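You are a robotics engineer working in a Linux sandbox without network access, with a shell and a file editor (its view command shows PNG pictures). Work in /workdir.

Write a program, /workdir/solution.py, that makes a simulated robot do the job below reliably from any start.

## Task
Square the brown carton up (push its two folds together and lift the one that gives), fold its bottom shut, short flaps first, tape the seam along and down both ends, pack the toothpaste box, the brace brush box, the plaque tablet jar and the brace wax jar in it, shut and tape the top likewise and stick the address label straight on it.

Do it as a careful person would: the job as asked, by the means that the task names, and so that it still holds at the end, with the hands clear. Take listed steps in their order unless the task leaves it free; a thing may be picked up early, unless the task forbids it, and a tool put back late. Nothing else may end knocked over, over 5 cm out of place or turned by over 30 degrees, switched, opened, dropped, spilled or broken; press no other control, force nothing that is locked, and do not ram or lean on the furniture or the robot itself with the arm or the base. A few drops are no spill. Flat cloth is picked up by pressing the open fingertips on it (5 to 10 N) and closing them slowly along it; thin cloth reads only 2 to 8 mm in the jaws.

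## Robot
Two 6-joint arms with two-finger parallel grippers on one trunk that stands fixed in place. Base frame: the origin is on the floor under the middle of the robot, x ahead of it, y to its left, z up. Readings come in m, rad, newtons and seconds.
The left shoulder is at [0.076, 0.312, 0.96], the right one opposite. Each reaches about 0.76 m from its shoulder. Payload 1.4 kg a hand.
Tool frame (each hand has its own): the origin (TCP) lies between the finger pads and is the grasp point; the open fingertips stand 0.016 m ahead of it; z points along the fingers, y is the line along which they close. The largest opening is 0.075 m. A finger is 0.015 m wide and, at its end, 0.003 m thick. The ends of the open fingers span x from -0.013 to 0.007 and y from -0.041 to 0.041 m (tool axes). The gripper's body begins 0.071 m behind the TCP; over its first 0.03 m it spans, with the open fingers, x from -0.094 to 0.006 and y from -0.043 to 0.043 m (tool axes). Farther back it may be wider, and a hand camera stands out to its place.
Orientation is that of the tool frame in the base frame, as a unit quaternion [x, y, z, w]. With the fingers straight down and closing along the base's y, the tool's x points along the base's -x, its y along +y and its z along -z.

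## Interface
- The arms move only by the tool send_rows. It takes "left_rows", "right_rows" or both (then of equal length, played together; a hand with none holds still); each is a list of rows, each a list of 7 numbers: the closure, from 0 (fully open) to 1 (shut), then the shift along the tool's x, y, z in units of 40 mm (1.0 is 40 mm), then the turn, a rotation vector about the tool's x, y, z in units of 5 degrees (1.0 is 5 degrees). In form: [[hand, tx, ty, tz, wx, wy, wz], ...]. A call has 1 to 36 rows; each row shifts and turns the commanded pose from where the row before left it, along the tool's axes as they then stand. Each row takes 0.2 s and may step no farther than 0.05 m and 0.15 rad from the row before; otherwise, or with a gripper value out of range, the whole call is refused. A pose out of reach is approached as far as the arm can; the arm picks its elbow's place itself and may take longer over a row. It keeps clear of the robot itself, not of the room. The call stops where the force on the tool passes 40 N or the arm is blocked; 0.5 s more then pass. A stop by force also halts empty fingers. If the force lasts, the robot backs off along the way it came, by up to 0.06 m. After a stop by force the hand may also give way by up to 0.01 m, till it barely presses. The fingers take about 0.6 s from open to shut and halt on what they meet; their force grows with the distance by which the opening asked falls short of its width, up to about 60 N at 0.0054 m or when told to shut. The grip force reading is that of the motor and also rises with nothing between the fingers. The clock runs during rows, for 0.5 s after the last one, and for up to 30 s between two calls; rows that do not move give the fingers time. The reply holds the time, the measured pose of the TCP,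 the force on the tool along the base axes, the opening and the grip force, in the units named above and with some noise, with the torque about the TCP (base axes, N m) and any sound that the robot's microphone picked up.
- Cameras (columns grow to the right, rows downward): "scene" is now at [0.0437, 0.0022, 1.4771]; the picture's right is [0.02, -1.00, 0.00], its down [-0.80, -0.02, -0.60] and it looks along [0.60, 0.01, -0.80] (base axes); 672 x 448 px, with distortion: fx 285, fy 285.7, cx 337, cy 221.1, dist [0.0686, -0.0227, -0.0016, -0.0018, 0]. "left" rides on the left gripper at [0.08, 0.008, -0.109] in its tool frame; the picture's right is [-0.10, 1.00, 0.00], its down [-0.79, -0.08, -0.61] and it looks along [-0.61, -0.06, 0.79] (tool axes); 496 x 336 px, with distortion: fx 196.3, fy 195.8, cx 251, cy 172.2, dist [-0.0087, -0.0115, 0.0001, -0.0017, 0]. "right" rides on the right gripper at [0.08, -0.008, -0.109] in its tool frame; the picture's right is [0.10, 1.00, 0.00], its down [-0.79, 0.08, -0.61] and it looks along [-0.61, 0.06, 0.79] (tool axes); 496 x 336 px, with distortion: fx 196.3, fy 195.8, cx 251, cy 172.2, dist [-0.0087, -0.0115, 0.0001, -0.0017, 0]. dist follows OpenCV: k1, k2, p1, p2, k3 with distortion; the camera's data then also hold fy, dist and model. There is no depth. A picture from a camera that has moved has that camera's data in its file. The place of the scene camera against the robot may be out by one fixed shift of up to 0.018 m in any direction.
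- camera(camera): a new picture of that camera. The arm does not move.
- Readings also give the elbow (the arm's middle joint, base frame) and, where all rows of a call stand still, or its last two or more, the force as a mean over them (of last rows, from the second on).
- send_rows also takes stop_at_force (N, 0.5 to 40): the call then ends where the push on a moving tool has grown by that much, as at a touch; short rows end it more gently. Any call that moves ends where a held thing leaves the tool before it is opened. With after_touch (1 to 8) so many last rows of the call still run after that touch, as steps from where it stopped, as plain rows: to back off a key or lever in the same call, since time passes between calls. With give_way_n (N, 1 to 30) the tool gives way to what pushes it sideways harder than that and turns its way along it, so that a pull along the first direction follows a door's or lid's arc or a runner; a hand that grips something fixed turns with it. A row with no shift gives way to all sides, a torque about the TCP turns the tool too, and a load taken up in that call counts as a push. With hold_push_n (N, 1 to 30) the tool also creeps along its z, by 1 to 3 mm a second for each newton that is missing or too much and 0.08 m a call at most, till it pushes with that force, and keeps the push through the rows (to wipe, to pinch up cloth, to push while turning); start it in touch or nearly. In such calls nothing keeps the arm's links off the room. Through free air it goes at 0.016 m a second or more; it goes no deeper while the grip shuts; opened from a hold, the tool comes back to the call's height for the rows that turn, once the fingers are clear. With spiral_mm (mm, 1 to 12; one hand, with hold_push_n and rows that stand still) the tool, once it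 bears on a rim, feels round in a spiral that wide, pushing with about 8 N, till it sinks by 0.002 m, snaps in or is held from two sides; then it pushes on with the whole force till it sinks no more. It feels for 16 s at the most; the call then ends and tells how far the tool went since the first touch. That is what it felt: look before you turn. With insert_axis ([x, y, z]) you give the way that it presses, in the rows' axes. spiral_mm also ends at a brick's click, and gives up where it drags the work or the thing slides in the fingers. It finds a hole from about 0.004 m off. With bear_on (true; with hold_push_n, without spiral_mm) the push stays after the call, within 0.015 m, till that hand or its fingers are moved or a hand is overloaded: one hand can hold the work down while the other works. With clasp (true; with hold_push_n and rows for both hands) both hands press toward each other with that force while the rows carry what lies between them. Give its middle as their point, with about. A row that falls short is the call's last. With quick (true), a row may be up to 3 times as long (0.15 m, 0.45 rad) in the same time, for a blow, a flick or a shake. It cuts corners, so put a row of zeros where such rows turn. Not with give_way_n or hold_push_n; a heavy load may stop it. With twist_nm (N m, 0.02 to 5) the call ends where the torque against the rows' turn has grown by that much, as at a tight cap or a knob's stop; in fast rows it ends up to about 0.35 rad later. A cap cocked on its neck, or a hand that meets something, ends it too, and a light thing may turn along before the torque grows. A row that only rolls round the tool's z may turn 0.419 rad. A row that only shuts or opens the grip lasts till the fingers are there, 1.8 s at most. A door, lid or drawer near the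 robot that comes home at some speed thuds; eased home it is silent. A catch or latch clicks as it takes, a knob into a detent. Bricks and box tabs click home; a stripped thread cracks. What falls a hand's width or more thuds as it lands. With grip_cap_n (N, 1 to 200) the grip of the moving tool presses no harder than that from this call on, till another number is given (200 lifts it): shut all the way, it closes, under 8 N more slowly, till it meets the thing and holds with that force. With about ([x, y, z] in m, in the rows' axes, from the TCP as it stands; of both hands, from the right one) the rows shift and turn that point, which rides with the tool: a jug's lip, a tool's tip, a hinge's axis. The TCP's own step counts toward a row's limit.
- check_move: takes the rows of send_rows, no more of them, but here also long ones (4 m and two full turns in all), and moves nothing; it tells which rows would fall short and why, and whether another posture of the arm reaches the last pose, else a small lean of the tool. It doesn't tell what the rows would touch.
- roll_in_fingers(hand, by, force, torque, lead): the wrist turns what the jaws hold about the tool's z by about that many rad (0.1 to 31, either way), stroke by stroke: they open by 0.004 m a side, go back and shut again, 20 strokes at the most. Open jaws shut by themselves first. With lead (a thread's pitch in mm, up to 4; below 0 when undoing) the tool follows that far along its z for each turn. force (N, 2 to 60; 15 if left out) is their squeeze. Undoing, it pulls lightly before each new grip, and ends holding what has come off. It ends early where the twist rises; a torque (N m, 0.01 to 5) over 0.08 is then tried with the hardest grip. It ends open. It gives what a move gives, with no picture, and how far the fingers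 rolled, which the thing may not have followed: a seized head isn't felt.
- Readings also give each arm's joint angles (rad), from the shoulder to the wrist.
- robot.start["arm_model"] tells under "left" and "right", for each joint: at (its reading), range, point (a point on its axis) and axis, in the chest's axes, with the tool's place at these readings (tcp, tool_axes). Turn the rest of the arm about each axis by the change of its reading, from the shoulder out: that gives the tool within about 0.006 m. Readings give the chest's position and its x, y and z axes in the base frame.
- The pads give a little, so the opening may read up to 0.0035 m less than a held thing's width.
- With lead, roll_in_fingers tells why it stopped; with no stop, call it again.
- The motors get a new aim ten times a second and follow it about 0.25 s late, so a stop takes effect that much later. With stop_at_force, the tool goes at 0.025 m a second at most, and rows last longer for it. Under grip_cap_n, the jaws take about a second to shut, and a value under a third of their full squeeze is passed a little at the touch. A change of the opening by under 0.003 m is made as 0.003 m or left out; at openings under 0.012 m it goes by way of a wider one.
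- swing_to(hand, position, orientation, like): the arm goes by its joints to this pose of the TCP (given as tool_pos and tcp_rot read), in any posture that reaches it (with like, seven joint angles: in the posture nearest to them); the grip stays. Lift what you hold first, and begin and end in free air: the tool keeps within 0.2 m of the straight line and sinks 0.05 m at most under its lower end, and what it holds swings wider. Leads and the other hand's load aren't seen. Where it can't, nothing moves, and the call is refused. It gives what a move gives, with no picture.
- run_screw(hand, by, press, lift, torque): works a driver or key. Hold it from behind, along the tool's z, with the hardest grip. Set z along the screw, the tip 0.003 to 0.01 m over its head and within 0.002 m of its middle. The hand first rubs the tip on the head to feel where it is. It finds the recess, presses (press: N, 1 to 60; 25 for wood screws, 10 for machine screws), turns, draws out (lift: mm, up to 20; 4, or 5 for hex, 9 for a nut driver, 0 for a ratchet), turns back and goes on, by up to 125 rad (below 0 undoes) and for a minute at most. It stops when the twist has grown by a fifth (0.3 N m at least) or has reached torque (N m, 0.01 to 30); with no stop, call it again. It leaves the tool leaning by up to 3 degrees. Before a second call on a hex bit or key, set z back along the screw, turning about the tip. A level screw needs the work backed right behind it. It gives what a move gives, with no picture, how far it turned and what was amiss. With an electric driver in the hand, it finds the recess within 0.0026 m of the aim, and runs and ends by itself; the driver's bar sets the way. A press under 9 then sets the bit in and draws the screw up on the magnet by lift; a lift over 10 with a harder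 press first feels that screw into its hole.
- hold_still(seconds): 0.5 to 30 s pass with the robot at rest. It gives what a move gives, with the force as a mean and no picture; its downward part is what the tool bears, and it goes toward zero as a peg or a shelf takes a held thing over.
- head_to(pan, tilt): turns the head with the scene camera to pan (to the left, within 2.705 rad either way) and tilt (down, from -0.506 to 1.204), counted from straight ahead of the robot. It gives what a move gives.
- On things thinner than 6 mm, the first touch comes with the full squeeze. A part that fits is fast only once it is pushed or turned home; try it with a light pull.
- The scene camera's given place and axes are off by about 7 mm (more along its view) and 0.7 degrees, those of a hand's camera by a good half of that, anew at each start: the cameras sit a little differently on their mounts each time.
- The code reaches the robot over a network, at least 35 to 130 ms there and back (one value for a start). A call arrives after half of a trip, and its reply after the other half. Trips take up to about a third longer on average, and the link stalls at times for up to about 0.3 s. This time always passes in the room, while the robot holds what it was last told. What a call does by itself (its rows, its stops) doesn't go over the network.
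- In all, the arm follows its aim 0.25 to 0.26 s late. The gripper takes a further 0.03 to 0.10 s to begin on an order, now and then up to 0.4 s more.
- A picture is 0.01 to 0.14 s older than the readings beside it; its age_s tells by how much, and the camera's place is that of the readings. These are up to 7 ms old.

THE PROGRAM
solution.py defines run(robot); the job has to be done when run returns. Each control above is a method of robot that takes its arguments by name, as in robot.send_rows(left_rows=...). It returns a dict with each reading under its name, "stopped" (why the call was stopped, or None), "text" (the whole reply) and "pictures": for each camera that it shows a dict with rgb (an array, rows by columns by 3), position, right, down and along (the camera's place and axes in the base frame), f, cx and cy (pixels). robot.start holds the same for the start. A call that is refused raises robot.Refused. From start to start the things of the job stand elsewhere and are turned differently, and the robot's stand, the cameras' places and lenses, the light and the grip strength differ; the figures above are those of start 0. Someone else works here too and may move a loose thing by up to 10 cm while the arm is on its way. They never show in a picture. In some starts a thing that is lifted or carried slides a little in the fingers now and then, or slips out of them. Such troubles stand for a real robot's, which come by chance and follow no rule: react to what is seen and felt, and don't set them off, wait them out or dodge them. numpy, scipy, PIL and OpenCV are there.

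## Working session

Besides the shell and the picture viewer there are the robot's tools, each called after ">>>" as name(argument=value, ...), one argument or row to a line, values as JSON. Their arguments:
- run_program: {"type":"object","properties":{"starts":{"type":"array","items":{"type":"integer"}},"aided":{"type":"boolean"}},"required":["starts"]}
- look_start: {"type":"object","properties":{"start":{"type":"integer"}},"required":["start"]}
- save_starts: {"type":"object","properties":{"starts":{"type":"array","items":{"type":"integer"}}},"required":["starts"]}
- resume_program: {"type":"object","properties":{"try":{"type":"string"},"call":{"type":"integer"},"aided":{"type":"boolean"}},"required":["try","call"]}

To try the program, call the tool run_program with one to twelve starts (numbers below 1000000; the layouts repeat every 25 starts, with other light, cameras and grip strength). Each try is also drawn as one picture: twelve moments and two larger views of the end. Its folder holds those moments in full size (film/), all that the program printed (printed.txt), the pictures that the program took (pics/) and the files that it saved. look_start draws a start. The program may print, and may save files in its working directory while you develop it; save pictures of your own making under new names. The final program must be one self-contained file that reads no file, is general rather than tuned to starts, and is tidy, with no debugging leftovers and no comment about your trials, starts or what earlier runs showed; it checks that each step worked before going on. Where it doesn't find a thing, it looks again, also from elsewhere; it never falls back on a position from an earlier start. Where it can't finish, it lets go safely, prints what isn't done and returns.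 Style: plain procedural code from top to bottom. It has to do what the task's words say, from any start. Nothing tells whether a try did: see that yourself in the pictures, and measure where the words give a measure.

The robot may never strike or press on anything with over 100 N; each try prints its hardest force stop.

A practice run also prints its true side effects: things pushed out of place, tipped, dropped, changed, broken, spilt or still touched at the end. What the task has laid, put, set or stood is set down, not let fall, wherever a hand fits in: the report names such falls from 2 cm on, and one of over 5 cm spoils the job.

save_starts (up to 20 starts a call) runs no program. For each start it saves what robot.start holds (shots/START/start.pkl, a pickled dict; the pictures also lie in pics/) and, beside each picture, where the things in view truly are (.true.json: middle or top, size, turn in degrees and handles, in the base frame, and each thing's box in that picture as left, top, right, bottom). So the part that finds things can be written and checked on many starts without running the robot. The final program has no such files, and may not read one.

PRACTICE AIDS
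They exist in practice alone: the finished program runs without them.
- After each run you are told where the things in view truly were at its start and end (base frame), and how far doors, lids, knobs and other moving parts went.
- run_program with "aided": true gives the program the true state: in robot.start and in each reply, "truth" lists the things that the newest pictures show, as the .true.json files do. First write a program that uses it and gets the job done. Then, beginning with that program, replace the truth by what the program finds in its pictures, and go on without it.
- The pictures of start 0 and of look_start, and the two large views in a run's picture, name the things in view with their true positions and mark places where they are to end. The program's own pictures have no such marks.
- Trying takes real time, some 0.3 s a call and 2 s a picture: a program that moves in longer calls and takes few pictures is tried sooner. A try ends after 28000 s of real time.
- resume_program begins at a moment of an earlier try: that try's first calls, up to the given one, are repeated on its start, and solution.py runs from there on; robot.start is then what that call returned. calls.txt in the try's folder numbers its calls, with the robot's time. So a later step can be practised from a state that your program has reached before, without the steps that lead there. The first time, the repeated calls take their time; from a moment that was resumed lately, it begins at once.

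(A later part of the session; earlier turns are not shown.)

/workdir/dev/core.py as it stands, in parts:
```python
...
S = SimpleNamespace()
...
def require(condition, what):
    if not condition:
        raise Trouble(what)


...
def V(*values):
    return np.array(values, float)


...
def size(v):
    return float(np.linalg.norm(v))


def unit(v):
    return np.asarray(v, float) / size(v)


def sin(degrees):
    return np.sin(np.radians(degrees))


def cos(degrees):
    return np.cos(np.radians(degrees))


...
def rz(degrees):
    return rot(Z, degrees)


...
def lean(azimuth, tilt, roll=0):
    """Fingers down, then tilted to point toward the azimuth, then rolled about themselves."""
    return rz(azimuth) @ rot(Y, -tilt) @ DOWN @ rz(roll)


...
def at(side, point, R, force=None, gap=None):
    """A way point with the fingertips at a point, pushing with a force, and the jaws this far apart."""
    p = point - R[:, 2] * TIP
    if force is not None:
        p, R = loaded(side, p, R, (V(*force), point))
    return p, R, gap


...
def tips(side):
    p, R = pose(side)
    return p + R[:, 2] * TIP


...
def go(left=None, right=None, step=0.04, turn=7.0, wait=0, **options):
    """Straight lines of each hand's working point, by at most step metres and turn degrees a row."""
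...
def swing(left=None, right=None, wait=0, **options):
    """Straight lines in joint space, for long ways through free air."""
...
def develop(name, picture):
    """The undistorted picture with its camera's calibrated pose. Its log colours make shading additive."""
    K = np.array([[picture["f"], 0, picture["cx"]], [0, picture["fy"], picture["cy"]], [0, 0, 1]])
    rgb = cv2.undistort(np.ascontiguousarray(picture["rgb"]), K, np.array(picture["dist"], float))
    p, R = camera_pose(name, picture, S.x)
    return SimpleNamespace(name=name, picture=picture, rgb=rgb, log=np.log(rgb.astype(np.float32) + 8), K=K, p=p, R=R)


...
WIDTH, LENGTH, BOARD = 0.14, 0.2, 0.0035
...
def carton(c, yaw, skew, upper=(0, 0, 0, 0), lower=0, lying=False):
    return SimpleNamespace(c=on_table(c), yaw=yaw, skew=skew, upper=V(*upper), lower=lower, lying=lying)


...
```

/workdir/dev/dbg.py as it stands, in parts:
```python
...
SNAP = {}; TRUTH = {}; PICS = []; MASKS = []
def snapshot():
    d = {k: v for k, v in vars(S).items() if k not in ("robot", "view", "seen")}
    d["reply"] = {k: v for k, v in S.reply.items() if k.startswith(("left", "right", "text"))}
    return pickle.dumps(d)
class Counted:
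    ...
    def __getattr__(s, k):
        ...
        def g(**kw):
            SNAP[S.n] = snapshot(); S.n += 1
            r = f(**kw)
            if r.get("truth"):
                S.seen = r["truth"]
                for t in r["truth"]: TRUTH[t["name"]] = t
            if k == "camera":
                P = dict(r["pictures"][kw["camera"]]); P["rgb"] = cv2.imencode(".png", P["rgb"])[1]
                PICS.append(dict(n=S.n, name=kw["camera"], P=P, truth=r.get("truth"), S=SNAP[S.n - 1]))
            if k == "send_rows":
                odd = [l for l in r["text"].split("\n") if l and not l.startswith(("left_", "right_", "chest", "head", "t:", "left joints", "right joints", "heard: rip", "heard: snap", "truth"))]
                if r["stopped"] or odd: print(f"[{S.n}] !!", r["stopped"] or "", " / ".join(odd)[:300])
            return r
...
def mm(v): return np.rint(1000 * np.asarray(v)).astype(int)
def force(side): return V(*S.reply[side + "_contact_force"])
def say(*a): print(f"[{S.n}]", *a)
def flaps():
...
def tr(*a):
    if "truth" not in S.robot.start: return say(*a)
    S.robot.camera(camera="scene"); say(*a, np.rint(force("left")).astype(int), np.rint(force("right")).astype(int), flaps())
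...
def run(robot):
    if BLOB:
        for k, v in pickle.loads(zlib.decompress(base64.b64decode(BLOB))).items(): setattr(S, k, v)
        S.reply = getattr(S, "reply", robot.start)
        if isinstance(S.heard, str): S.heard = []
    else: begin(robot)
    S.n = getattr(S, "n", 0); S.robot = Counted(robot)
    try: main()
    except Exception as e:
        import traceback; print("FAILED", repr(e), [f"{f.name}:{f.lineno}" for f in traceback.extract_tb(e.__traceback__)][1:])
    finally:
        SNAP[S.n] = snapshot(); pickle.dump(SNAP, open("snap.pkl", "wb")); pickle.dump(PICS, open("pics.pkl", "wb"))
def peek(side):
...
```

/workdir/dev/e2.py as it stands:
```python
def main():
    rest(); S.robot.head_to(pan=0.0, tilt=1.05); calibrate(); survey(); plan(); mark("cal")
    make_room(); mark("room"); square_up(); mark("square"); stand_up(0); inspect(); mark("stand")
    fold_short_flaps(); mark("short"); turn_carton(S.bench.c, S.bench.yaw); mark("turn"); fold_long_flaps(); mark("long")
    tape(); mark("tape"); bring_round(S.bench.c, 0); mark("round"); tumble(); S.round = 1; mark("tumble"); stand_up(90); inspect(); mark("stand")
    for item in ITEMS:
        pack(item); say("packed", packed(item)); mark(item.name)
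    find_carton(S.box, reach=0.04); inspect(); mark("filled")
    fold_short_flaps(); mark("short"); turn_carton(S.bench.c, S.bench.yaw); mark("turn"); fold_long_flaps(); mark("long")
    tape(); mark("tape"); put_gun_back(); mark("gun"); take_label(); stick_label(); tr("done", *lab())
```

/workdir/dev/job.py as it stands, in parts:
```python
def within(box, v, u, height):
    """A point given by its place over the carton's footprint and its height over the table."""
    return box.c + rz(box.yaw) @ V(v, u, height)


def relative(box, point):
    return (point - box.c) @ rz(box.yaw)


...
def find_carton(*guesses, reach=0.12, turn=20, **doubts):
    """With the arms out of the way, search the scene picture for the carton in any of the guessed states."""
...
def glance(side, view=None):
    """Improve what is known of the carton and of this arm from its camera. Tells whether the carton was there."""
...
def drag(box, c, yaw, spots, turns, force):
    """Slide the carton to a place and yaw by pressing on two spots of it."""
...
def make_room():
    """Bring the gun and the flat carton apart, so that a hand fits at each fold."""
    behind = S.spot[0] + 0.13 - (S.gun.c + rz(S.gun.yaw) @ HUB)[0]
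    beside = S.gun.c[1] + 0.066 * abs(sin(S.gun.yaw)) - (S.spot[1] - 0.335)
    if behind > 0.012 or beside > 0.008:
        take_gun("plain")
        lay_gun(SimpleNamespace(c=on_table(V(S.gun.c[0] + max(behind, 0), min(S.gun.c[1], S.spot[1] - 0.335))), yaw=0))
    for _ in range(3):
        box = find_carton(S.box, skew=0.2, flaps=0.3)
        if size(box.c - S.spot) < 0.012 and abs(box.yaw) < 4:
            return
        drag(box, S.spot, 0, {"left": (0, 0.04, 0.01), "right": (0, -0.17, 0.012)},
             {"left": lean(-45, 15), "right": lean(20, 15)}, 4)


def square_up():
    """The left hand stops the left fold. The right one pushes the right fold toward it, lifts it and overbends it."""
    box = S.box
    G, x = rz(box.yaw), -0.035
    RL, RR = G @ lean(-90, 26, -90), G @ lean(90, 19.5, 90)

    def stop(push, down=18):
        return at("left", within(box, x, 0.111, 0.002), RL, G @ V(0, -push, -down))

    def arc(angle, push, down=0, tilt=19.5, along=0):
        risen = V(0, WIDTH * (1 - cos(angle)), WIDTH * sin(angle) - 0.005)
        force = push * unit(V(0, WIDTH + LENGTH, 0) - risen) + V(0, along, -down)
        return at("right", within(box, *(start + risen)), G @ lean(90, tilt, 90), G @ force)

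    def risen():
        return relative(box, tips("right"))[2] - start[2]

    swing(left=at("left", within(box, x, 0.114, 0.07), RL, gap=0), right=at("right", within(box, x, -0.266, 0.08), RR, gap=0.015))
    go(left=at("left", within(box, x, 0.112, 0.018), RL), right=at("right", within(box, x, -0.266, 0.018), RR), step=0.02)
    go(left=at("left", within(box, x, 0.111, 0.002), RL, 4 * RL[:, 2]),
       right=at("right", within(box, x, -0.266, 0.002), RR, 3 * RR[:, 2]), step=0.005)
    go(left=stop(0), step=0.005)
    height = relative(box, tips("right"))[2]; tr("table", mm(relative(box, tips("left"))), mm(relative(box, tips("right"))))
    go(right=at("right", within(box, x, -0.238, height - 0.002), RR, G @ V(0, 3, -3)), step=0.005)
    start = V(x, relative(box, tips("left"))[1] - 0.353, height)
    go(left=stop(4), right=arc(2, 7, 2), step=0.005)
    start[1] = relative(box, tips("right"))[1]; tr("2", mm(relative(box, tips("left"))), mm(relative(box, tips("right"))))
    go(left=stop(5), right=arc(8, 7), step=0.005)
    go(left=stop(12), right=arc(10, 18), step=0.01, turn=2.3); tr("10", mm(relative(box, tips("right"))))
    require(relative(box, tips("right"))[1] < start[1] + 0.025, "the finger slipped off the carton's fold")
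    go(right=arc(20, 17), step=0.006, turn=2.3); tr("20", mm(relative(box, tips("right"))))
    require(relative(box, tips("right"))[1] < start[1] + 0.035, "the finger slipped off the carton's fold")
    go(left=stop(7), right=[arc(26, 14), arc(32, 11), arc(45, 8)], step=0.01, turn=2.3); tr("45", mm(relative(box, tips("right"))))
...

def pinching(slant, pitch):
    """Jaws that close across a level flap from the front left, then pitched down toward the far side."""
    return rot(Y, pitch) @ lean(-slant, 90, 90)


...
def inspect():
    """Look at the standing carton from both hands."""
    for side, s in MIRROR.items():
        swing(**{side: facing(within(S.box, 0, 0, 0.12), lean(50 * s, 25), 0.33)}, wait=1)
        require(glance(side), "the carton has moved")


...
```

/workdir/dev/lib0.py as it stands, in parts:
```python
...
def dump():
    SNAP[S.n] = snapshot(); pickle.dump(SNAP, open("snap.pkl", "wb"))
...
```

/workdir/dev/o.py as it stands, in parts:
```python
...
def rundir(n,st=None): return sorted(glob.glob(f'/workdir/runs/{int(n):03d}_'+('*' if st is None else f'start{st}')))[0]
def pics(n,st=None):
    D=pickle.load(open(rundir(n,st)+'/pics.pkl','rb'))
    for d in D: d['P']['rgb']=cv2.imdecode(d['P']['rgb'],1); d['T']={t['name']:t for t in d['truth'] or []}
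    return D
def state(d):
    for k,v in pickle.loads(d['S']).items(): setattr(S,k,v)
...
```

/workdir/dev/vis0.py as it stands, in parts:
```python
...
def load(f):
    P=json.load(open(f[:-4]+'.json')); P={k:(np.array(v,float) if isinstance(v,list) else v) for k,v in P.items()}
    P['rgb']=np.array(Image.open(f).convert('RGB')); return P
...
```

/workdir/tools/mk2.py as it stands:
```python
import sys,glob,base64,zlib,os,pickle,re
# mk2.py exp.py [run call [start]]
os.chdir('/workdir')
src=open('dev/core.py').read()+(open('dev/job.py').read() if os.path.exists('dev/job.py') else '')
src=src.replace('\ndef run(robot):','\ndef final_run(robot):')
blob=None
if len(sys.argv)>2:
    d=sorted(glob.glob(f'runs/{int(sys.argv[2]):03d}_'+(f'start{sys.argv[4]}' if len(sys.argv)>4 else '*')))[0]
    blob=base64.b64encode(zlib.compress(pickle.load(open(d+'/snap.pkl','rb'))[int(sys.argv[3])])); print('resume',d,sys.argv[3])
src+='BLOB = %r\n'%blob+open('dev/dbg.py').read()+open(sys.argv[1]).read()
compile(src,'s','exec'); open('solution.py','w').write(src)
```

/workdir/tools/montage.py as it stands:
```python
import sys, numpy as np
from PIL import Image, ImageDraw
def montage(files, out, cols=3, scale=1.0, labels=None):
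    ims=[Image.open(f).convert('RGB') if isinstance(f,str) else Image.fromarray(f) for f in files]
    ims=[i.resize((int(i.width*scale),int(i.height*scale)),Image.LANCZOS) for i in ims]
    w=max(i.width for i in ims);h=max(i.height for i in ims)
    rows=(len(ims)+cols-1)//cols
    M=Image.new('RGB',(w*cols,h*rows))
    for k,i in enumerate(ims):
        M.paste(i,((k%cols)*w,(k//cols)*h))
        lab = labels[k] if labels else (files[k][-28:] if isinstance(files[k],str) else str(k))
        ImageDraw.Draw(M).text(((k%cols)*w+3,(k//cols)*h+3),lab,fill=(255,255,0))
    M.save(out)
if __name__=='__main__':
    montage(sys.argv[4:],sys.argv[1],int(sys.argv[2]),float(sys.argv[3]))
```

View /workdir/runs/086_start0/film.png

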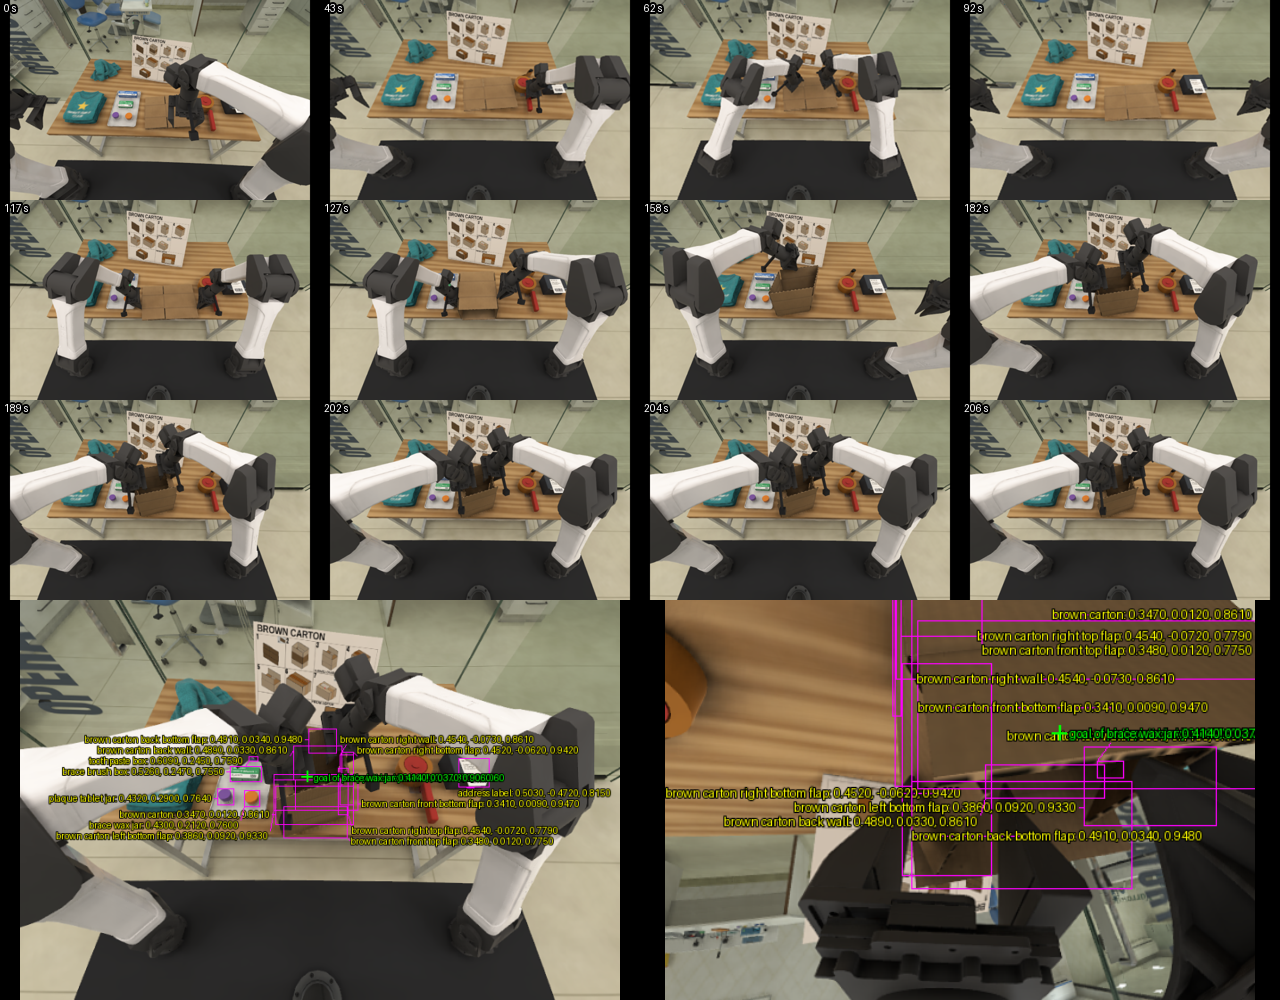

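```bash
cd /workdir && grep -v sight runs/065_start1/printed.txt | head -40
```

```text
[3]   scene ['29/50', '44/51', '43/50', '42/50', '39/46'] 0.64
[17] MARK calibrated [456  15] yaw -0.6 skew 178.0 [0 0 0 0] err [1 5 0]  |[454  10 742] -90 0
[17] [ 0.   0.1  0.1  2.5  2.8 -2.3] [-0.   0.1  0.1  1.6 -1.6 -1.8]
[17] [464 257 740] [ 377 -314  740] 3 [ 490 -484  740] 0.2612912650634871
[28]   scene ['44/52', '44/52', '43/52', '42/50', '39/47'] 0.64
[38]   scene ['47/55', '47/54', '48/56', '47/55', '43/51'] 0.72
[48]   scene ['46/53', '46/54', '46/53', '46/54', '40/47'] 0.67
[48] MARK room [399  16] yaw 3.6 skew 178.0 [0 0 0 0] err [2 7 0]  |[397   9 742] -86 0
[53] table [-38 114  -6] [ -38 -264    0] [ 1 -1 15] [1 1 0] LW=2 |[397   9 742] -86 0
[56] 2 [-38 112  -6] [ -37 -244   -2] [-1  1 14] [-1 -9  1] LW=2 |[398  16 742] -87 0
[59] 10 [ -37 -239   19] [-1 10 14] [  2 -18   0] LW=2 |[398  16 747] -87 3
[61] 20 [ -34 -237   40] [-1  9 13] [  1 -18   0] LW=2 |[399  17 754] -87 7
[63] 45 [ -35 -206   92] [ 1  4 14] [ 0 -8  4] LW=44 |[398  15 742] -87 0
[65] 95 [ -38 -102  135] [-1  2  6] [ 0 -5  7] LW=93 |[398  13 743] -88 1
[68] 139 [-35   1  96] [2 0 0] [ 0 -2  7] LW=135 |[396  22 742] -87 0
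[71]   scene ['34/53', '7/27', '30/49', '10/31', '28/47'] 0.59
[71] MARK square [398  20] yaw 2.8 skew 97.0 [ 1 -4  0  0] err [2 0 0] LW=79 |[396  22 742] -87 0
[76] pinched 0.029 [ 0 -1  1] [ 1 -1  0] LW=79 |[394  23 747] -87 3
[78] hang [-2  0 -1] [0 0 0] BBF=-2 LW=78 |[337  16 893] -80 97
[80] down [ 1 -1  4] [ 1 -1  0] LW=78 |[344  18 866] -80 92
[84]   scene ['44/75', '43/74', '41/72', '38/68', '38/69'] 0.62
[84] MARK up [411  19] yaw 10.4 skew 100.7 [-3 -2  3  1] err [0 4 0] LW=78 |[339  17 861] -80 90
Traceback (most recent call last):
  File "solution.py", line 1053, in run
    try: main()
         ~~~~^^
  File "solution.py", line 1063, in main
    inspect(); mark("inspected"); say(np.round(S.x[6:12], 1), np.round(S.x[21:27], 1))
    ~~~~~~~^^
  File "solution.py", line 870, in inspect
    require(glance(side), "the carton has moved")
    ~~~~~~~^^^^^^^^^^^^^^^^^^^^^^^^^^^^^^^^^^^^^^
  File "solution.py", line 27, in require
    raise Trouble(what)
<run_path>.Trouble: the carton has moved
```

```bash
cd /workdir && cat > tmp/a1.py <<'E'
exec(open('/workdir/dev/o.py').read())
D=pics(86); SN=pickle.load(open(rundir(86)+'/snap.pkl','rb'))
for d in D:
    if d['name']=='scene' and d['n']<82:
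        t=d['T'].get('brown carton'); state(dict(S=SN[d['n']])); print(d['n'], t['centre'], t['yaw'], mm(S.box.c), round(S.box.yaw,1), mm(S.spot) if hasattr(S,'spot') else '')
for n in range(30,59):
    state(dict(S=SN[n])); print(n, mm(tips('left')), mm(tips('right')), np.rint(force('left')), np.rint(force('right')))
E
python3 tmp/a1.py
```

```text
3 [0.487, 0.011, 0.742] -85.0 [492  18 740] 4.2 
30 [0.487, 0.011, 0.742] -85.0 [488  15 740] 4.3 [413   0 740]
40 [0.424, 0.001, 0.742] -83.0 [422   4 740] 6.3 [413   0 740]
50 [0.422, -0.001, 0.742] -85.0 [421   3 740] 4.3 [413   0 740]
63 [0.421, -0.001, 0.742] -86.0 [413   0 740] 0 [413   0 740]
66 [0.424, 0.013, 0.742] -87.0 [413   0 740] 0 [413   0 740]
69 [0.425, 0.014, 0.742] -87.0 [413   0 740] 0 [413   0 740]
71 [0.425, 0.014, 0.742] -87.0 [413   0 740] 0 [413   0 740]
73 [0.425, 0.013, 0.742] -87.0 [413   0 740] 0 [413   0 740]
75 [0.426, 0.01, 0.742] -87.0 [413   0 740] 0 [413   0 740]
78 [0.437, 0.054, 0.742] -91.0 [413   0 740] 0 [413   0 740]
81 [0.435, 0.047, 0.742] -93.0 [432  18 740] -2.7 [413   0 740]
30 [241 461 989] [ 241 -460  984] [ 1. -0.  0.] [ 1. -2.  1.]
31 [484  53 840] [ 501 -156  843] [-4.  2. -1.] [ 3.  0. -0.]
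32 [483  52 772] [ 502 -155  774] [-2.  2.  1.] [ 2.  1. -0.]
33 [485  52 756] [ 501 -155  751] [-1.  1.  6.] [-0.  0.  3.]
34 [479  49 756] [ 482 -158  752] [3. 2. 5.] [2. 1. 2.]
35 [443  43 756] [ 442 -165  752] [ 3. -0.  3.] [ 3. -0.  2.]
36 [414  39 756] [ 413 -170  752] [3. 0. 3.] [3. 0. 3.]
37 [415  41 757] [ 412 -171  751] [ 1. -1.  3.] [0. 0. 1.]
38 [415  40 813] [ 411 -172  809] [ 1. -0.  1.] [ 0.  1. -1.]
39 [240 461 984] [ 241 -462  983] [ 2. -0.  1.] [ 1. -0.  0.]
40 [240 460 984] [ 241 -462  983] [ 2. -0.  1.] [ 1. -0.  0.]
41 [416  44 840] [ 441 -165  842] [-2.  2.  0.] [-0. -0.  1.]
42 [417  42 771] [ 443 -165  773] [-2.  1. -0.] [ 1. -0.  1.]
43 [417  43 756] [ 440 -164  751] [ 0. -1.  8.] [ 0. -0.  4.]
44 [417  42 756] [ 439 -164  752] [-1.  0.  8.] [1. 0. 2.]
45 [416  41 756] [ 426 -168  752] [0. 0. 6.] [3. 2. 2.]
46 [415  40 756] [ 414 -169  751] [0. 1. 7.] [3. 0. 1.]
47 [415  41 758] [ 413 -170  751] [0. 1. 1.] [-2. -2.  1.]
48 [415  41 815] [ 412 -171  808] [ 3. -2. -1.] [ 1. -0.  0.]
49 [241 460 983] [ 242 -461  983] [2. 0. 2.] [ 1. -1. -0.]
50 [241 460 983] [ 242 -462  983] [2. 0. 2.] [ 1. -1. -0.]
51 [417  42 840] [ 435 -167  844] [-2.  2.  0.] [-0.  1. -0.]
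52 [418  40 771] [ 435 -167  775] [-0. -1.  1.] [-1. -1.  0.]
53 [418  41 756] [ 432 -166  751] [-2.  1.  7.] [-2. -1.  4.]
54 [418  40 756] [ 433 -167  752] [-0. -1.  7.] [2. 1. 2.]
55 [417  40 756] [ 426 -167  752] [-0.  1.  7.] [ 4. -0.  1.]
56 [416  39 756] [ 413 -169  752] [ 1. -0.  8.] [3. 0. 2.]
57 [416  39 756] [ 412 -170  751] [-1.  2.  2.] [-0. -1.  1.]
58 [414  40 813] [ 412 -171  810] [ 1.  0. -0.] [1. 1. 0.]
```

```bash
cd /workdir && cat > tmp/a2.py <<'E'
exec(open('/workdir/dev/o.py').read())
D=pics(86)
d=[d for d in D if d['n']==81][0]
rest=lambda *a:None
look=lambda name: develop(name,d['P'])
for sk in (98,110,122,135):
    state(d); b=S.box; t=time.time()
    r=find_carton(carton(b.c,b.yaw,sk,lying=True),skew=5); print(sk, mm(r.c), round(r.yaw,1), round(r.skew,1), time.time()-t)
print(d['T']['brown carton'])
v=develop('scene',d['P']); montage([v.rgb[120:330,200:480]],'/workdir/tmp/m.png',1,3)
E
python3 tmp/a2.py
```

```text
[80]   scene ['33/54', '16/38', '31/50', '11/34', '34/54'] 0.60
98 [432  18 740] -2.7 99.3 0.5477497577667236
[80]   scene ['35/52', '42/58', '37/53', '6/29', '37/53'] 0.67
110 [437  49 740] -2.8 113.1 0.5332636833190918
[80]   scene ['12/36', '35/51', '5/22', '40/57', '41/58'] 0.56
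122 [442  64 740] -3.0 120.2 0.5612235069274902
[80]   scene ['-11/22', '14/32', '-4/15', '-2/16', '9/30'] 0.32Traceback (most recent call last):
  File "/workdir/tmp/a2.py", line 8, in <module>
    r=find_carton(carton(b.c,b.yaw,sk,lying=True),skew=5); print(sk, mm(r.c), round(r.yaw,1), round(r.skew,1), time.time()-t)
  File "<string>", line 601, in find_carton
  File "<string>", line 34, in require
Trouble: the carton is not to be seen as it should be
```

```bash
cd /workdir && python3 - <<'E'
p='dev/job.py'; s=open(p).read()
old=s[s.index('''    for _ in range(3):
        box = find_carton(S.box, skew=0.2, flaps=0.3)'''):s.index('def pinching(')]
new='''    for _ in range(3):
        box = find_carton(S.box, skew=0.2, flaps=0.3)
        if size(box.c - S.spot) < 0.015 and abs(box.yaw) < 6:
            return
        drag(box, S.spot, 0, {"left": (0, 0.04, 0.01), "right": (0, -0.17, 0.012)},
             {"left": lean(-45, 15), "right": lean(20, 15)}, 4)
    box = find_carton(S.box, skew=0.2, flaps=0.3)
    require(size(box.c - S.spot) < 0.03 and abs(box.yaw) < 12, "the flat carton does not slide")


# Angle of the lifted wall, push toward the left fold, push down, and the hand's tilt.
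RAISING = ((26, 14, 0, 19.5), (32, 11, 0, 19.5), (45, 8, 0, 19.5), (58, 6, 0, 23), (70, 5, 0, 27), (80, 4.5, 0, 31),
           (90, 4.5, 3, 31), (97, 4.5, 9, 31))
OVERBENDING = ((105, 3, 8.5, 31), (115, 1, 7.5, 31), (125, 0, 6.5, 31), (133, 0, 6, 31), (139, 0, 6, 31))


def square_up():
    """The left hand stops the left fold. The right one pushes the right fold toward it, lifts it and overbends it."""
    box, opened = S.box, 180 - S.box.skew
    G, x = rz(box.yaw), -0.035
    RL, RR = G @ lean(-90, 26, -90), G @ lean(90, 19.5, 90)
    start = V(x, -0.242, 0)

    def stop(push, down=18):
        return at("left", within(box, x, 0.111, 0.002), RL, G @ V(0, -push, -down))

    def arc(angle, push, down=0, tilt=19.5, clear=0.0):
        risen = V(0, WIDTH * (1 - cos(angle)), WIDTH * sin(angle) - 0.005)
        force = push * unit(V(0, WIDTH + LENGTH, 0) - risen) - down * Z
        return at("right", within(box, *(start + risen + V(0, -clear, clear))), G @ lean(90, tilt, 90), G @ force, 0.015)

    def fold():
        return relative(box, tips("right")) - start

    swing(left=at("left", within(box, x, 0.114, 0.07), RL, gap=0), right=arc(opened, 0, clear=0.06), wait=1)
    require(glance("left") and size(S.box.c - box.c) < 0.012, "the carton has moved")
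    go(left=at("left", within(box, x, 0.112, 0.018), RL), right=arc(opened, 0, clear=0.022), step=0.02)
    go(left=[at("left", within(box, x, 0.111, 0.002), RL, 4 * RL[:, 2]), stop(0)], step=0.005)
    if opened < 15:
        go(right=at("right", within(box, x, -0.266, 0.002), RR, 3 * RR[:, 2]), step=0.005)
        start[2] = relative(box, tips("right"))[2]; tr("table", mm(relative(box, tips("left"))), mm(relative(box, tips("right"))))
        go(right=at("right", within(box, x, -0.238, start[2] - 0.002), RR, G @ V(0, 3, -3)), step=0.005)
        start[1] = relative(box, tips("left"))[1] - 0.353
        go(left=stop(4), right=arc(2, 7, 2), step=0.005)
        start[1] += fold()[1]; tr("2", mm(relative(box, tips("left"))), mm(relative(box, tips("right"))))
        go(left=stop(5), right=arc(8, 7), step=0.005)
        go(left=stop(12), right=arc(10, 18), step=0.01, turn=2.3); tr("10", mm(fold()))
        require(fold()[1] < 0.025, "the finger slipped off the carton's fold")
        go(right=arc(20, 17), step=0.006, turn=2.3); tr("20", mm(fold()))
        require(fold()[1] < 0.035, "the finger slipped off the carton's fold")
    go(left=[stop(7)] * 3 + [stop(4, 14)], right=[arc(*stage) for stage in RAISING if stage[0] > opened], step=0.01, turn=2.3); tr("97", mm(fold()))
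    go(left=[at("left", within(box, x, 0.135, 0.04), RL), at("left", within(box, x, 0.25, 0.12), RL),
             at("left", within(box, x, 0.33, 0.2), G @ lean(-90, 10, -90))], step=0.03); tr("free", mm(fold()))
    go(right=[arc(*stage) for stage in OVERBENDING], step=0.01); tr("139", mm(fold()))
    bent = 180 - np.degrees(np.arcsin(min((fold()[2] + 0.005) / WIDTH, 1)))
    slid = fold()[1] - WIDTH * (1 - cos(bent))
    start[1] += slid
    go(right=[arc(angle, 0, 1, 31) for angle in (130, 120, 110, 100)] + [arc(95, 0, 0, 35, clear=0.04)], step=0.015)
    find_carton(carton(within(box, 0, slid + 0.005, 0), box.yaw, max(235 - bent, 99), lying=True), reach=0.04, skew=6); say("  felt", round(bent), mm(slid), mm(S.box.c), round(S.box.skew))
    inspect()
    require(S.box.skew < 106, "the carton did not stay square")


'''
s=s.replace(old,new)
open(p,'w').write(s)
p='dev/dbg.py'; s=open(p).read()
s=s.replace('''def say(*a): print(f"[{S.n}]", *a)''','''LOG = []
def say(*a):
    if "robot" in vars(S): LOG.append(" ".join(map(str, (f"[{S.n}]",) + a)))
    else: print(f"[{S.n}]", *a)''')
s=s.replace('''print(f"[{S.n}] !!", r["stopped"]''','''say("!!", r["stopped"]''')
s=s.replace('''print("FAILED", repr(e), [f"{f.name}:{f.lineno}" for f in traceback.extract_tb(e.__traceback__)][1:])''','''say("FAILED", repr(e), [f"{f.name}:{f.lineno}" for f in traceback.extract_tb(e.__traceback__)][1:]); print(LOG[-1])''')
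s=s.replace('''        SNAP[S.n] = snapshot(); pickle.dump(SNAP''','''        open("log.txt", "w").write("\\n".join(LOG) + "\\n")
        SNAP[S.n] = snapshot(); pickle.dump(SNAP''')
open(p,'w').write(s)
E
python3 tools/mk2.py dev/e2.py
```

```text
(no output)
```

>>> run_program(
  starts=[0,2,4],
  aided=true,
)

```text
start 0: the program ran to its end; ended at 292 s after 174 calls; force stops 0; side effects: none; picture: runs/087_start0/film.png
truly, at the start (base frame, m): brown carton middle [0.487, 0.011, 0.742], turned -85.0 degrees; toothpaste box middle [0.608, 0.24, 0.759], turned -90.0 degrees; brown carton inside top [0.443, 0.007, 0.813], turned -85.0 degrees; brace brush box middle [0.525, 0.24, 0.755], turned -90.0 degrees; plaque tablet jar middle [0.43, 0.28, 0.764], turned -90.0 degrees; brace wax jar middle [0.43, 0.202, 0.76], turned -90.0 degrees; address label middle [0.503, -0.472, 0.815], turned -88.0 degrees; brown carton back bottom flap middle [0.414, -0.136, 0.751], turned to 0.0 degrees (shut 90.0, open 0.0); brown carton front bottom flap middle [0.401, 0.003, 0.742], turned to 0.0 degrees (shut 90.0, open 0.0); brown carton left bottom flap middle [0.402, 0.034, 0.748], turned to 0.0 degrees (shut 90.0, open 0.0); folded teal t-shirt middle [0.494, 0.482, 0.792], turned -90.0 degrees; folded teal t-shirt middle [0.495, 0.483, 0.771], turned -89.0 degrees; brown carton back wall middle [0.5, -0.128, 0.751], turned to 178.0 degrees (shut 90.0, open 0.0); folded teal t-shirt middle [0.499, 0.476, 0.75], turned -91.0 degrees; brown carton left wall middle [0.485, 0.041, 0.748], turned to 2.0 degrees (shut 90.0, open 0.0); brown carton back top flap middle [0.586, -0.121, 0.751], turned to 0.0 degrees (shut 90.0, open 0.0)
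truly, at the end (base frame, m): brown carton middle [0.408, -0.07, 0.861], turned -36.0 degrees; toothpaste box middle [0.608, 0.24, 0.759], turned -90.0 degrees; brown carton inside top [0.45, -0.011, 0.906], turned -36.0 degrees; brace brush box middle [0.525, 0.24, 0.755], turned -90.0 degrees; plaque tablet jar middle [0.43, 0.28, 0.764], turned -90.0 degrees; brace wax jar middle [0.43, 0.202, 0.76], turned -90.0 degrees; address label middle [0.503, -0.472, 0.815], turned -88.0 degrees; red tape gun middle [0.502, -0.328, 0.769], turned -4.0 degrees; label feeder middle [0.535, -0.471, 0.777], turned -88.0 degrees; brown carton right wall middle [0.535, -0.073, 0.861], turned to 87.2 degrees (shut 90.0, open 0.0); brown carton right top flap middle [0.535, -0.073, 0.779], turned to -0.0 degrees (shut 90.0, open 0.0); brown carton front top flap middle [0.408, -0.069, 0.775], turned to 0.8 degrees (shut 90.0, open 0.0); brown carton right bottom flap middle [0.507, -0.051, 0.908], turned to 90.7 degrees (shut 90.0, open 0.0); brown carton front bottom flap middle [0.425, -0.047, 0.934], turned to 53.2 degrees (shut 90.0, open 0.0); folded teal t-shirt middle [0.494, 0.482, 0.792], turned -90.0 degrees; folded teal t-shirt middle [0.495, 0.483, 0.771], turned -89.0 degrees
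truly, parts that move: brown carton back bottom flap turns from 90 (shut) to 0 (open) degrees: 0 at the start, -14.1 to 90.4 on the way, 48.7 at the end; brown carton front bottom flap turns from 90 (shut) to 0 (open) degrees: 0 at the start, -1.4 to 90.5 on the way, 53.2 at the end; brown carton left bottom flap turns from 90 (shut) to 0 (open) degrees: 0 at the start, 0 to 162.8 on the way, 92.7 at the end; brown carton back wall turns from 90 (shut) to 0 (open) degrees: 178 at the start, 45 to 178 on the way, 92.8 at the end; brown carton left wall turns from 90 (shut) to 0 (open) degrees: 2 at the start, 2 to 135 on the way, 87.2 at the end; brown carton back top flap turns from 90 (shut) to 0 (open) degrees: 0 at the start, -0.8 to 8.7 on the way, 1.5 at the end; brown carton left top flap turns from 90 (shut) to 0 (open) degrees: 0 at the start, -0.2 to 0 on the way, -0.2 at the end; brown carton front top flap turns from 90 (shut) to 0 (open) degrees: 0 at the start, -4.8 to 4.8 on the way, 0.8 at the end
[174] FAILED Lost('a move was cut short (stopped in row 4 (right hand): the held thing left the tool; the commanded pose is now the measured one)') ['main:1540', 'tape:1188', 'take_gun:783', 'go:279', 'travel:270', 'play:253']

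start 2: the program ran to its end; ended at 145 s after 82 calls; force stops 0; side effects: pk carton back bottom is still touched; picture: runs/087_start2/film.png
truly, at the start (base frame, m): brown carton middle [0.43, -0.012, 0.742], turned -77.0 degrees; toothpaste box middle [0.558, 0.24, 0.759], turned -90.0 degrees; brown carton inside top [0.387, -0.022, 0.813], turned -77.0 degrees; brace brush box middle [0.475, 0.24, 0.755], turned -90.0 degrees; plaque tablet jar middle [0.38, 0.28, 0.764], turned -90.0 degrees; brace wax jar middle [0.38, 0.202, 0.76], turned -90.0 degrees; address label middle [0.426, -0.485, 0.815], turned -94.0 degrees; brown carton back bottom flap middle [0.377, -0.167, 0.751], turned to 0.0 degrees (shut 90.0, open 0.0); brown carton front bottom flap middle [0.346, -0.031, 0.742], turned to 0.0 degrees (shut 90.0, open 0.0); brown carton left bottom flap middle [0.343, -0.001, 0.748], turned to 0.0 degrees (shut 90.0, open 0.0); brown carton back wall middle [0.461, -0.148, 0.751], turned to 178.0 degrees (shut 90.0, open 0.0); brown carton left wall middle [0.424, 0.017, 0.748], turned to 2.0 degrees (shut 90.0, open 0.0); folded teal t-shirt middle [0.444, 0.482, 0.792], turned -90.0 degrees; folded teal t-shirt middle [0.445, 0.483, 0.771], turned -89.0 degrees; brown carton back top flap middle [0.545, -0.129, 0.751], turned to 0.0 degrees (shut 90.0, open 0.0); brown carton front top flap middle [0.514, 0.007, 0.742], turned to 0.0 degrees (shut 90.0, open 0.0)
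truly, at the end (base frame, m): brown carton middle [0.409, 0.007, 0.745], turned -87.0 degrees; toothpaste box middle [0.558, 0.24, 0.759], turned -90.0 degrees; brace brush box middle [0.475, 0.24, 0.755], turned -90.0 degrees; plaque tablet jar middle [0.38, 0.28, 0.764], turned -90.0 degrees; brace wax jar middle [0.38, 0.202, 0.76], turned -90.0 degrees; address label middle [0.426, -0.485, 0.815], turned -94.0 degrees; brown carton back bottom flap middle [0.331, -0.023, 0.893], turned to -4.4 degrees (shut 90.0, open 0.0); brown carton back wall middle [0.416, -0.018, 0.887], turned to 100.5 degrees (shut 90.0, open 0.0); brown carton left bottom flap middle [0.325, 0.092, 0.82], turned to 0.0 degrees (shut 90.0, open 0.0); brown carton right bottom flap middle [0.336, -0.112, 0.819], turned to -0.0 degrees (shut 90.0, open 0.0); brown carton front bottom flap middle [0.323, 0.002, 0.75], turned to 0.8 degrees (shut 90.0, open 0.0); brown carton left wall middle [0.407, 0.096, 0.816], turned to 79.5 degrees (shut 90.0, open 0.0); brown carton right wall middle [0.418, -0.107, 0.816], turned to 79.5 degrees (shut 90.0, open 0.0); brown carton back top flap middle [0.503, -0.013, 0.883], turned to 0.0 degrees (shut 90.0, open 0.0); brown carton left top flap middle [0.489, 0.101, 0.813], turned to 0.0 degrees (shut 90.0, open 0.0); brown carton right top flap middle [0.501, -0.103, 0.812], turned to -0.0 degrees (shut 90.0, open 0.0)
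truly, parts that move: brown carton back bottom flap turns from 90 (shut) to 0 (open) degrees: 0 at the start, -4.4 to 0 on the way, -4.4 at the end; brown carton front bottom flap turns from 90 (shut) to 0 (open) degrees: 0 at the start, 0 to 0.8 on the way, 0.8 at the end; brown carton left bottom flap turns from 90 (shut) to 0 (open) degrees: 0 at the start, 0 to 0 on the way, 0 at the end; brown carton back wall turns from 90 (shut) to 0 (open) degrees: 178 at the start, 45 to 178 on the way, 100.5 at the end; brown carton left wall turns from 90 (shut) to 0 (open) degrees: 2 at the start, 2 to 135 on the way, 79.5 at the end; brown carton back top flap turns from 90 (shut) to 0 (open) degrees: 0 at the start, 0 to 0 on the way, 0 at the end; brown carton front top flap turns from 90 (shut) to 0 (open) degrees: 0 at the start, 0 to 0 on the way, 0 at the end; brown carton left top flap turns from 90 (shut) to 0 (open) degrees: 0 at the start, 0 to 0 on the way, 0 at the end
[82] FAILED Lost('a move was cut short (stopped in row 5 (left hand): the held thing left the tool; the commanded pose is now the measured one)') ['main:1538', 'stand_up:947', 'go:279', 'travel:270', 'play:253']

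start 4: the program ran to its end; ended at 439 s after 233 calls; force stops 0; side effects: none; picture: runs/087_start4/film.png
truly, at the start (base frame, m): toothpaste box middle [0.658, 0.34, 0.759], turned -90.0 degrees; brown carton inside top [0.484, 0.11, 0.813], turned -84.0 degrees; brace brush box middle [0.575, 0.34, 0.755], turned -90.0 degrees; plaque tablet jar middle [0.48, 0.38, 0.764], turned -90.0 degrees; brace wax jar middle [0.48, 0.302, 0.76], turned -90.0 degrees; address label middle [0.514, -0.378, 0.815], turned -86.0 degrees; brown carton back bottom flap middle [0.457, -0.033, 0.751], turned to 0.0 degrees (shut 90.0, open 0.0); brown carton front bottom flap middle [0.443, 0.106, 0.742], turned to 0.0 degrees (shut 90.0, open 0.0); brown carton left bottom flap middle [0.444, 0.136, 0.748], turned to 0.0 degrees (shut 90.0, open 0.0); brown carton back wall middle [0.543, -0.025, 0.751], turned to 178.0 degrees (shut 90.0, open 0.0); folded teal t-shirt middle [0.544, 0.582, 0.792], turned -90.0 degrees; brown carton left wall middle [0.526, 0.144, 0.748], turned to 2.0 degrees (shut 90.0, open 0.0); folded teal t-shirt middle [0.545, 0.583, 0.771], turned -89.0 degrees; folded teal t-shirt middle [0.549, 0.576, 0.75], turned -91.0 degrees; red tape gun middle [0.573, -0.198, 0.769], turned -5.0 degrees; brown carton back top flap middle [0.629, -0.016, 0.751], turned to 0.0 degrees (shut 90.0, open 0.0)
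truly, at the end (base frame, m): brown carton middle [0.414, -0.049, 0.861], turned -37.0 degrees; toothpaste box middle [0.658, 0.34, 0.759], turned -90.0 degrees; brown carton inside top [0.457, 0.009, 0.906], turned -37.0 degrees; brace brush box middle [0.575, 0.34, 0.755], turned -90.0 degrees; plaque tablet jar middle [0.48, 0.38, 0.764], turned -90.0 degrees; brace wax jar middle [0.48, 0.302, 0.76], turned -90.0 degrees; address label middle [0.514, -0.378, 0.815], turned -86.0 degrees; red tape gun middle [0.429, -0.26, 0.769], turned 64.0 degrees; label feeder middle [0.546, -0.376, 0.777], turned -86.0 degrees; folded teal t-shirt middle [0.544, 0.582, 0.792], turned -90.0 degrees; folded teal t-shirt middle [0.545, 0.583, 0.771], turned -89.0 degrees; folded teal t-shirt middle [0.549, 0.576, 0.75], turned -91.0 degrees; white goods tray middle [0.56, 0.34, 0.745], turned -90.0 degrees; brown carton left wall middle [0.378, 0.068, 0.861], turned to 87.2 degrees (shut 90.0, open 0.0)
truly, parts that move: brown carton back bottom flap turns from 90 (shut) to 0 (open) degrees: 0 at the start, -18.1 to 90.3 on the way, 90.3 at the end; brown carton front bottom flap turns from 90 (shut) to 0 (open) degrees: 0 at the start, -1.4 to 90.3 on the way, 90.3 at the end; brown carton left bottom flap turns from 90 (shut) to 0 (open) degrees: 0 at the start, 0 to 163 on the way, 90.7 at the end; brown carton back wall turns from 90 (shut) to 0 (open) degrees: 178 at the start, 45 to 178 on the way, 92.8 at the end; brown carton left wall turns from 90 (shut) to 0 (open) degrees: 2 at the start, 2 to 135 on the way, 87.2 at the end; brown carton back top flap turns from 90 (shut) to 0 (open) degrees: 0 at the start, -0.1 to 8.1 on the way, 2 at the end; brown carton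 left top flap turns from 90 (shut) to 0 (open) degrees: 0 at the start, -0.6 to 0 on the way, -0.6 at the end; brown carton front top flap turns from 90 (shut) to 0 (open) degrees: 0 at the start, -3 to 3.6 on the way, 1.4 at the end
[233] FAILED Trouble('the carton is not to be seen as it should be') ['main:1540', 'tape:1196', 'find_carton:601', 'require:34']
```

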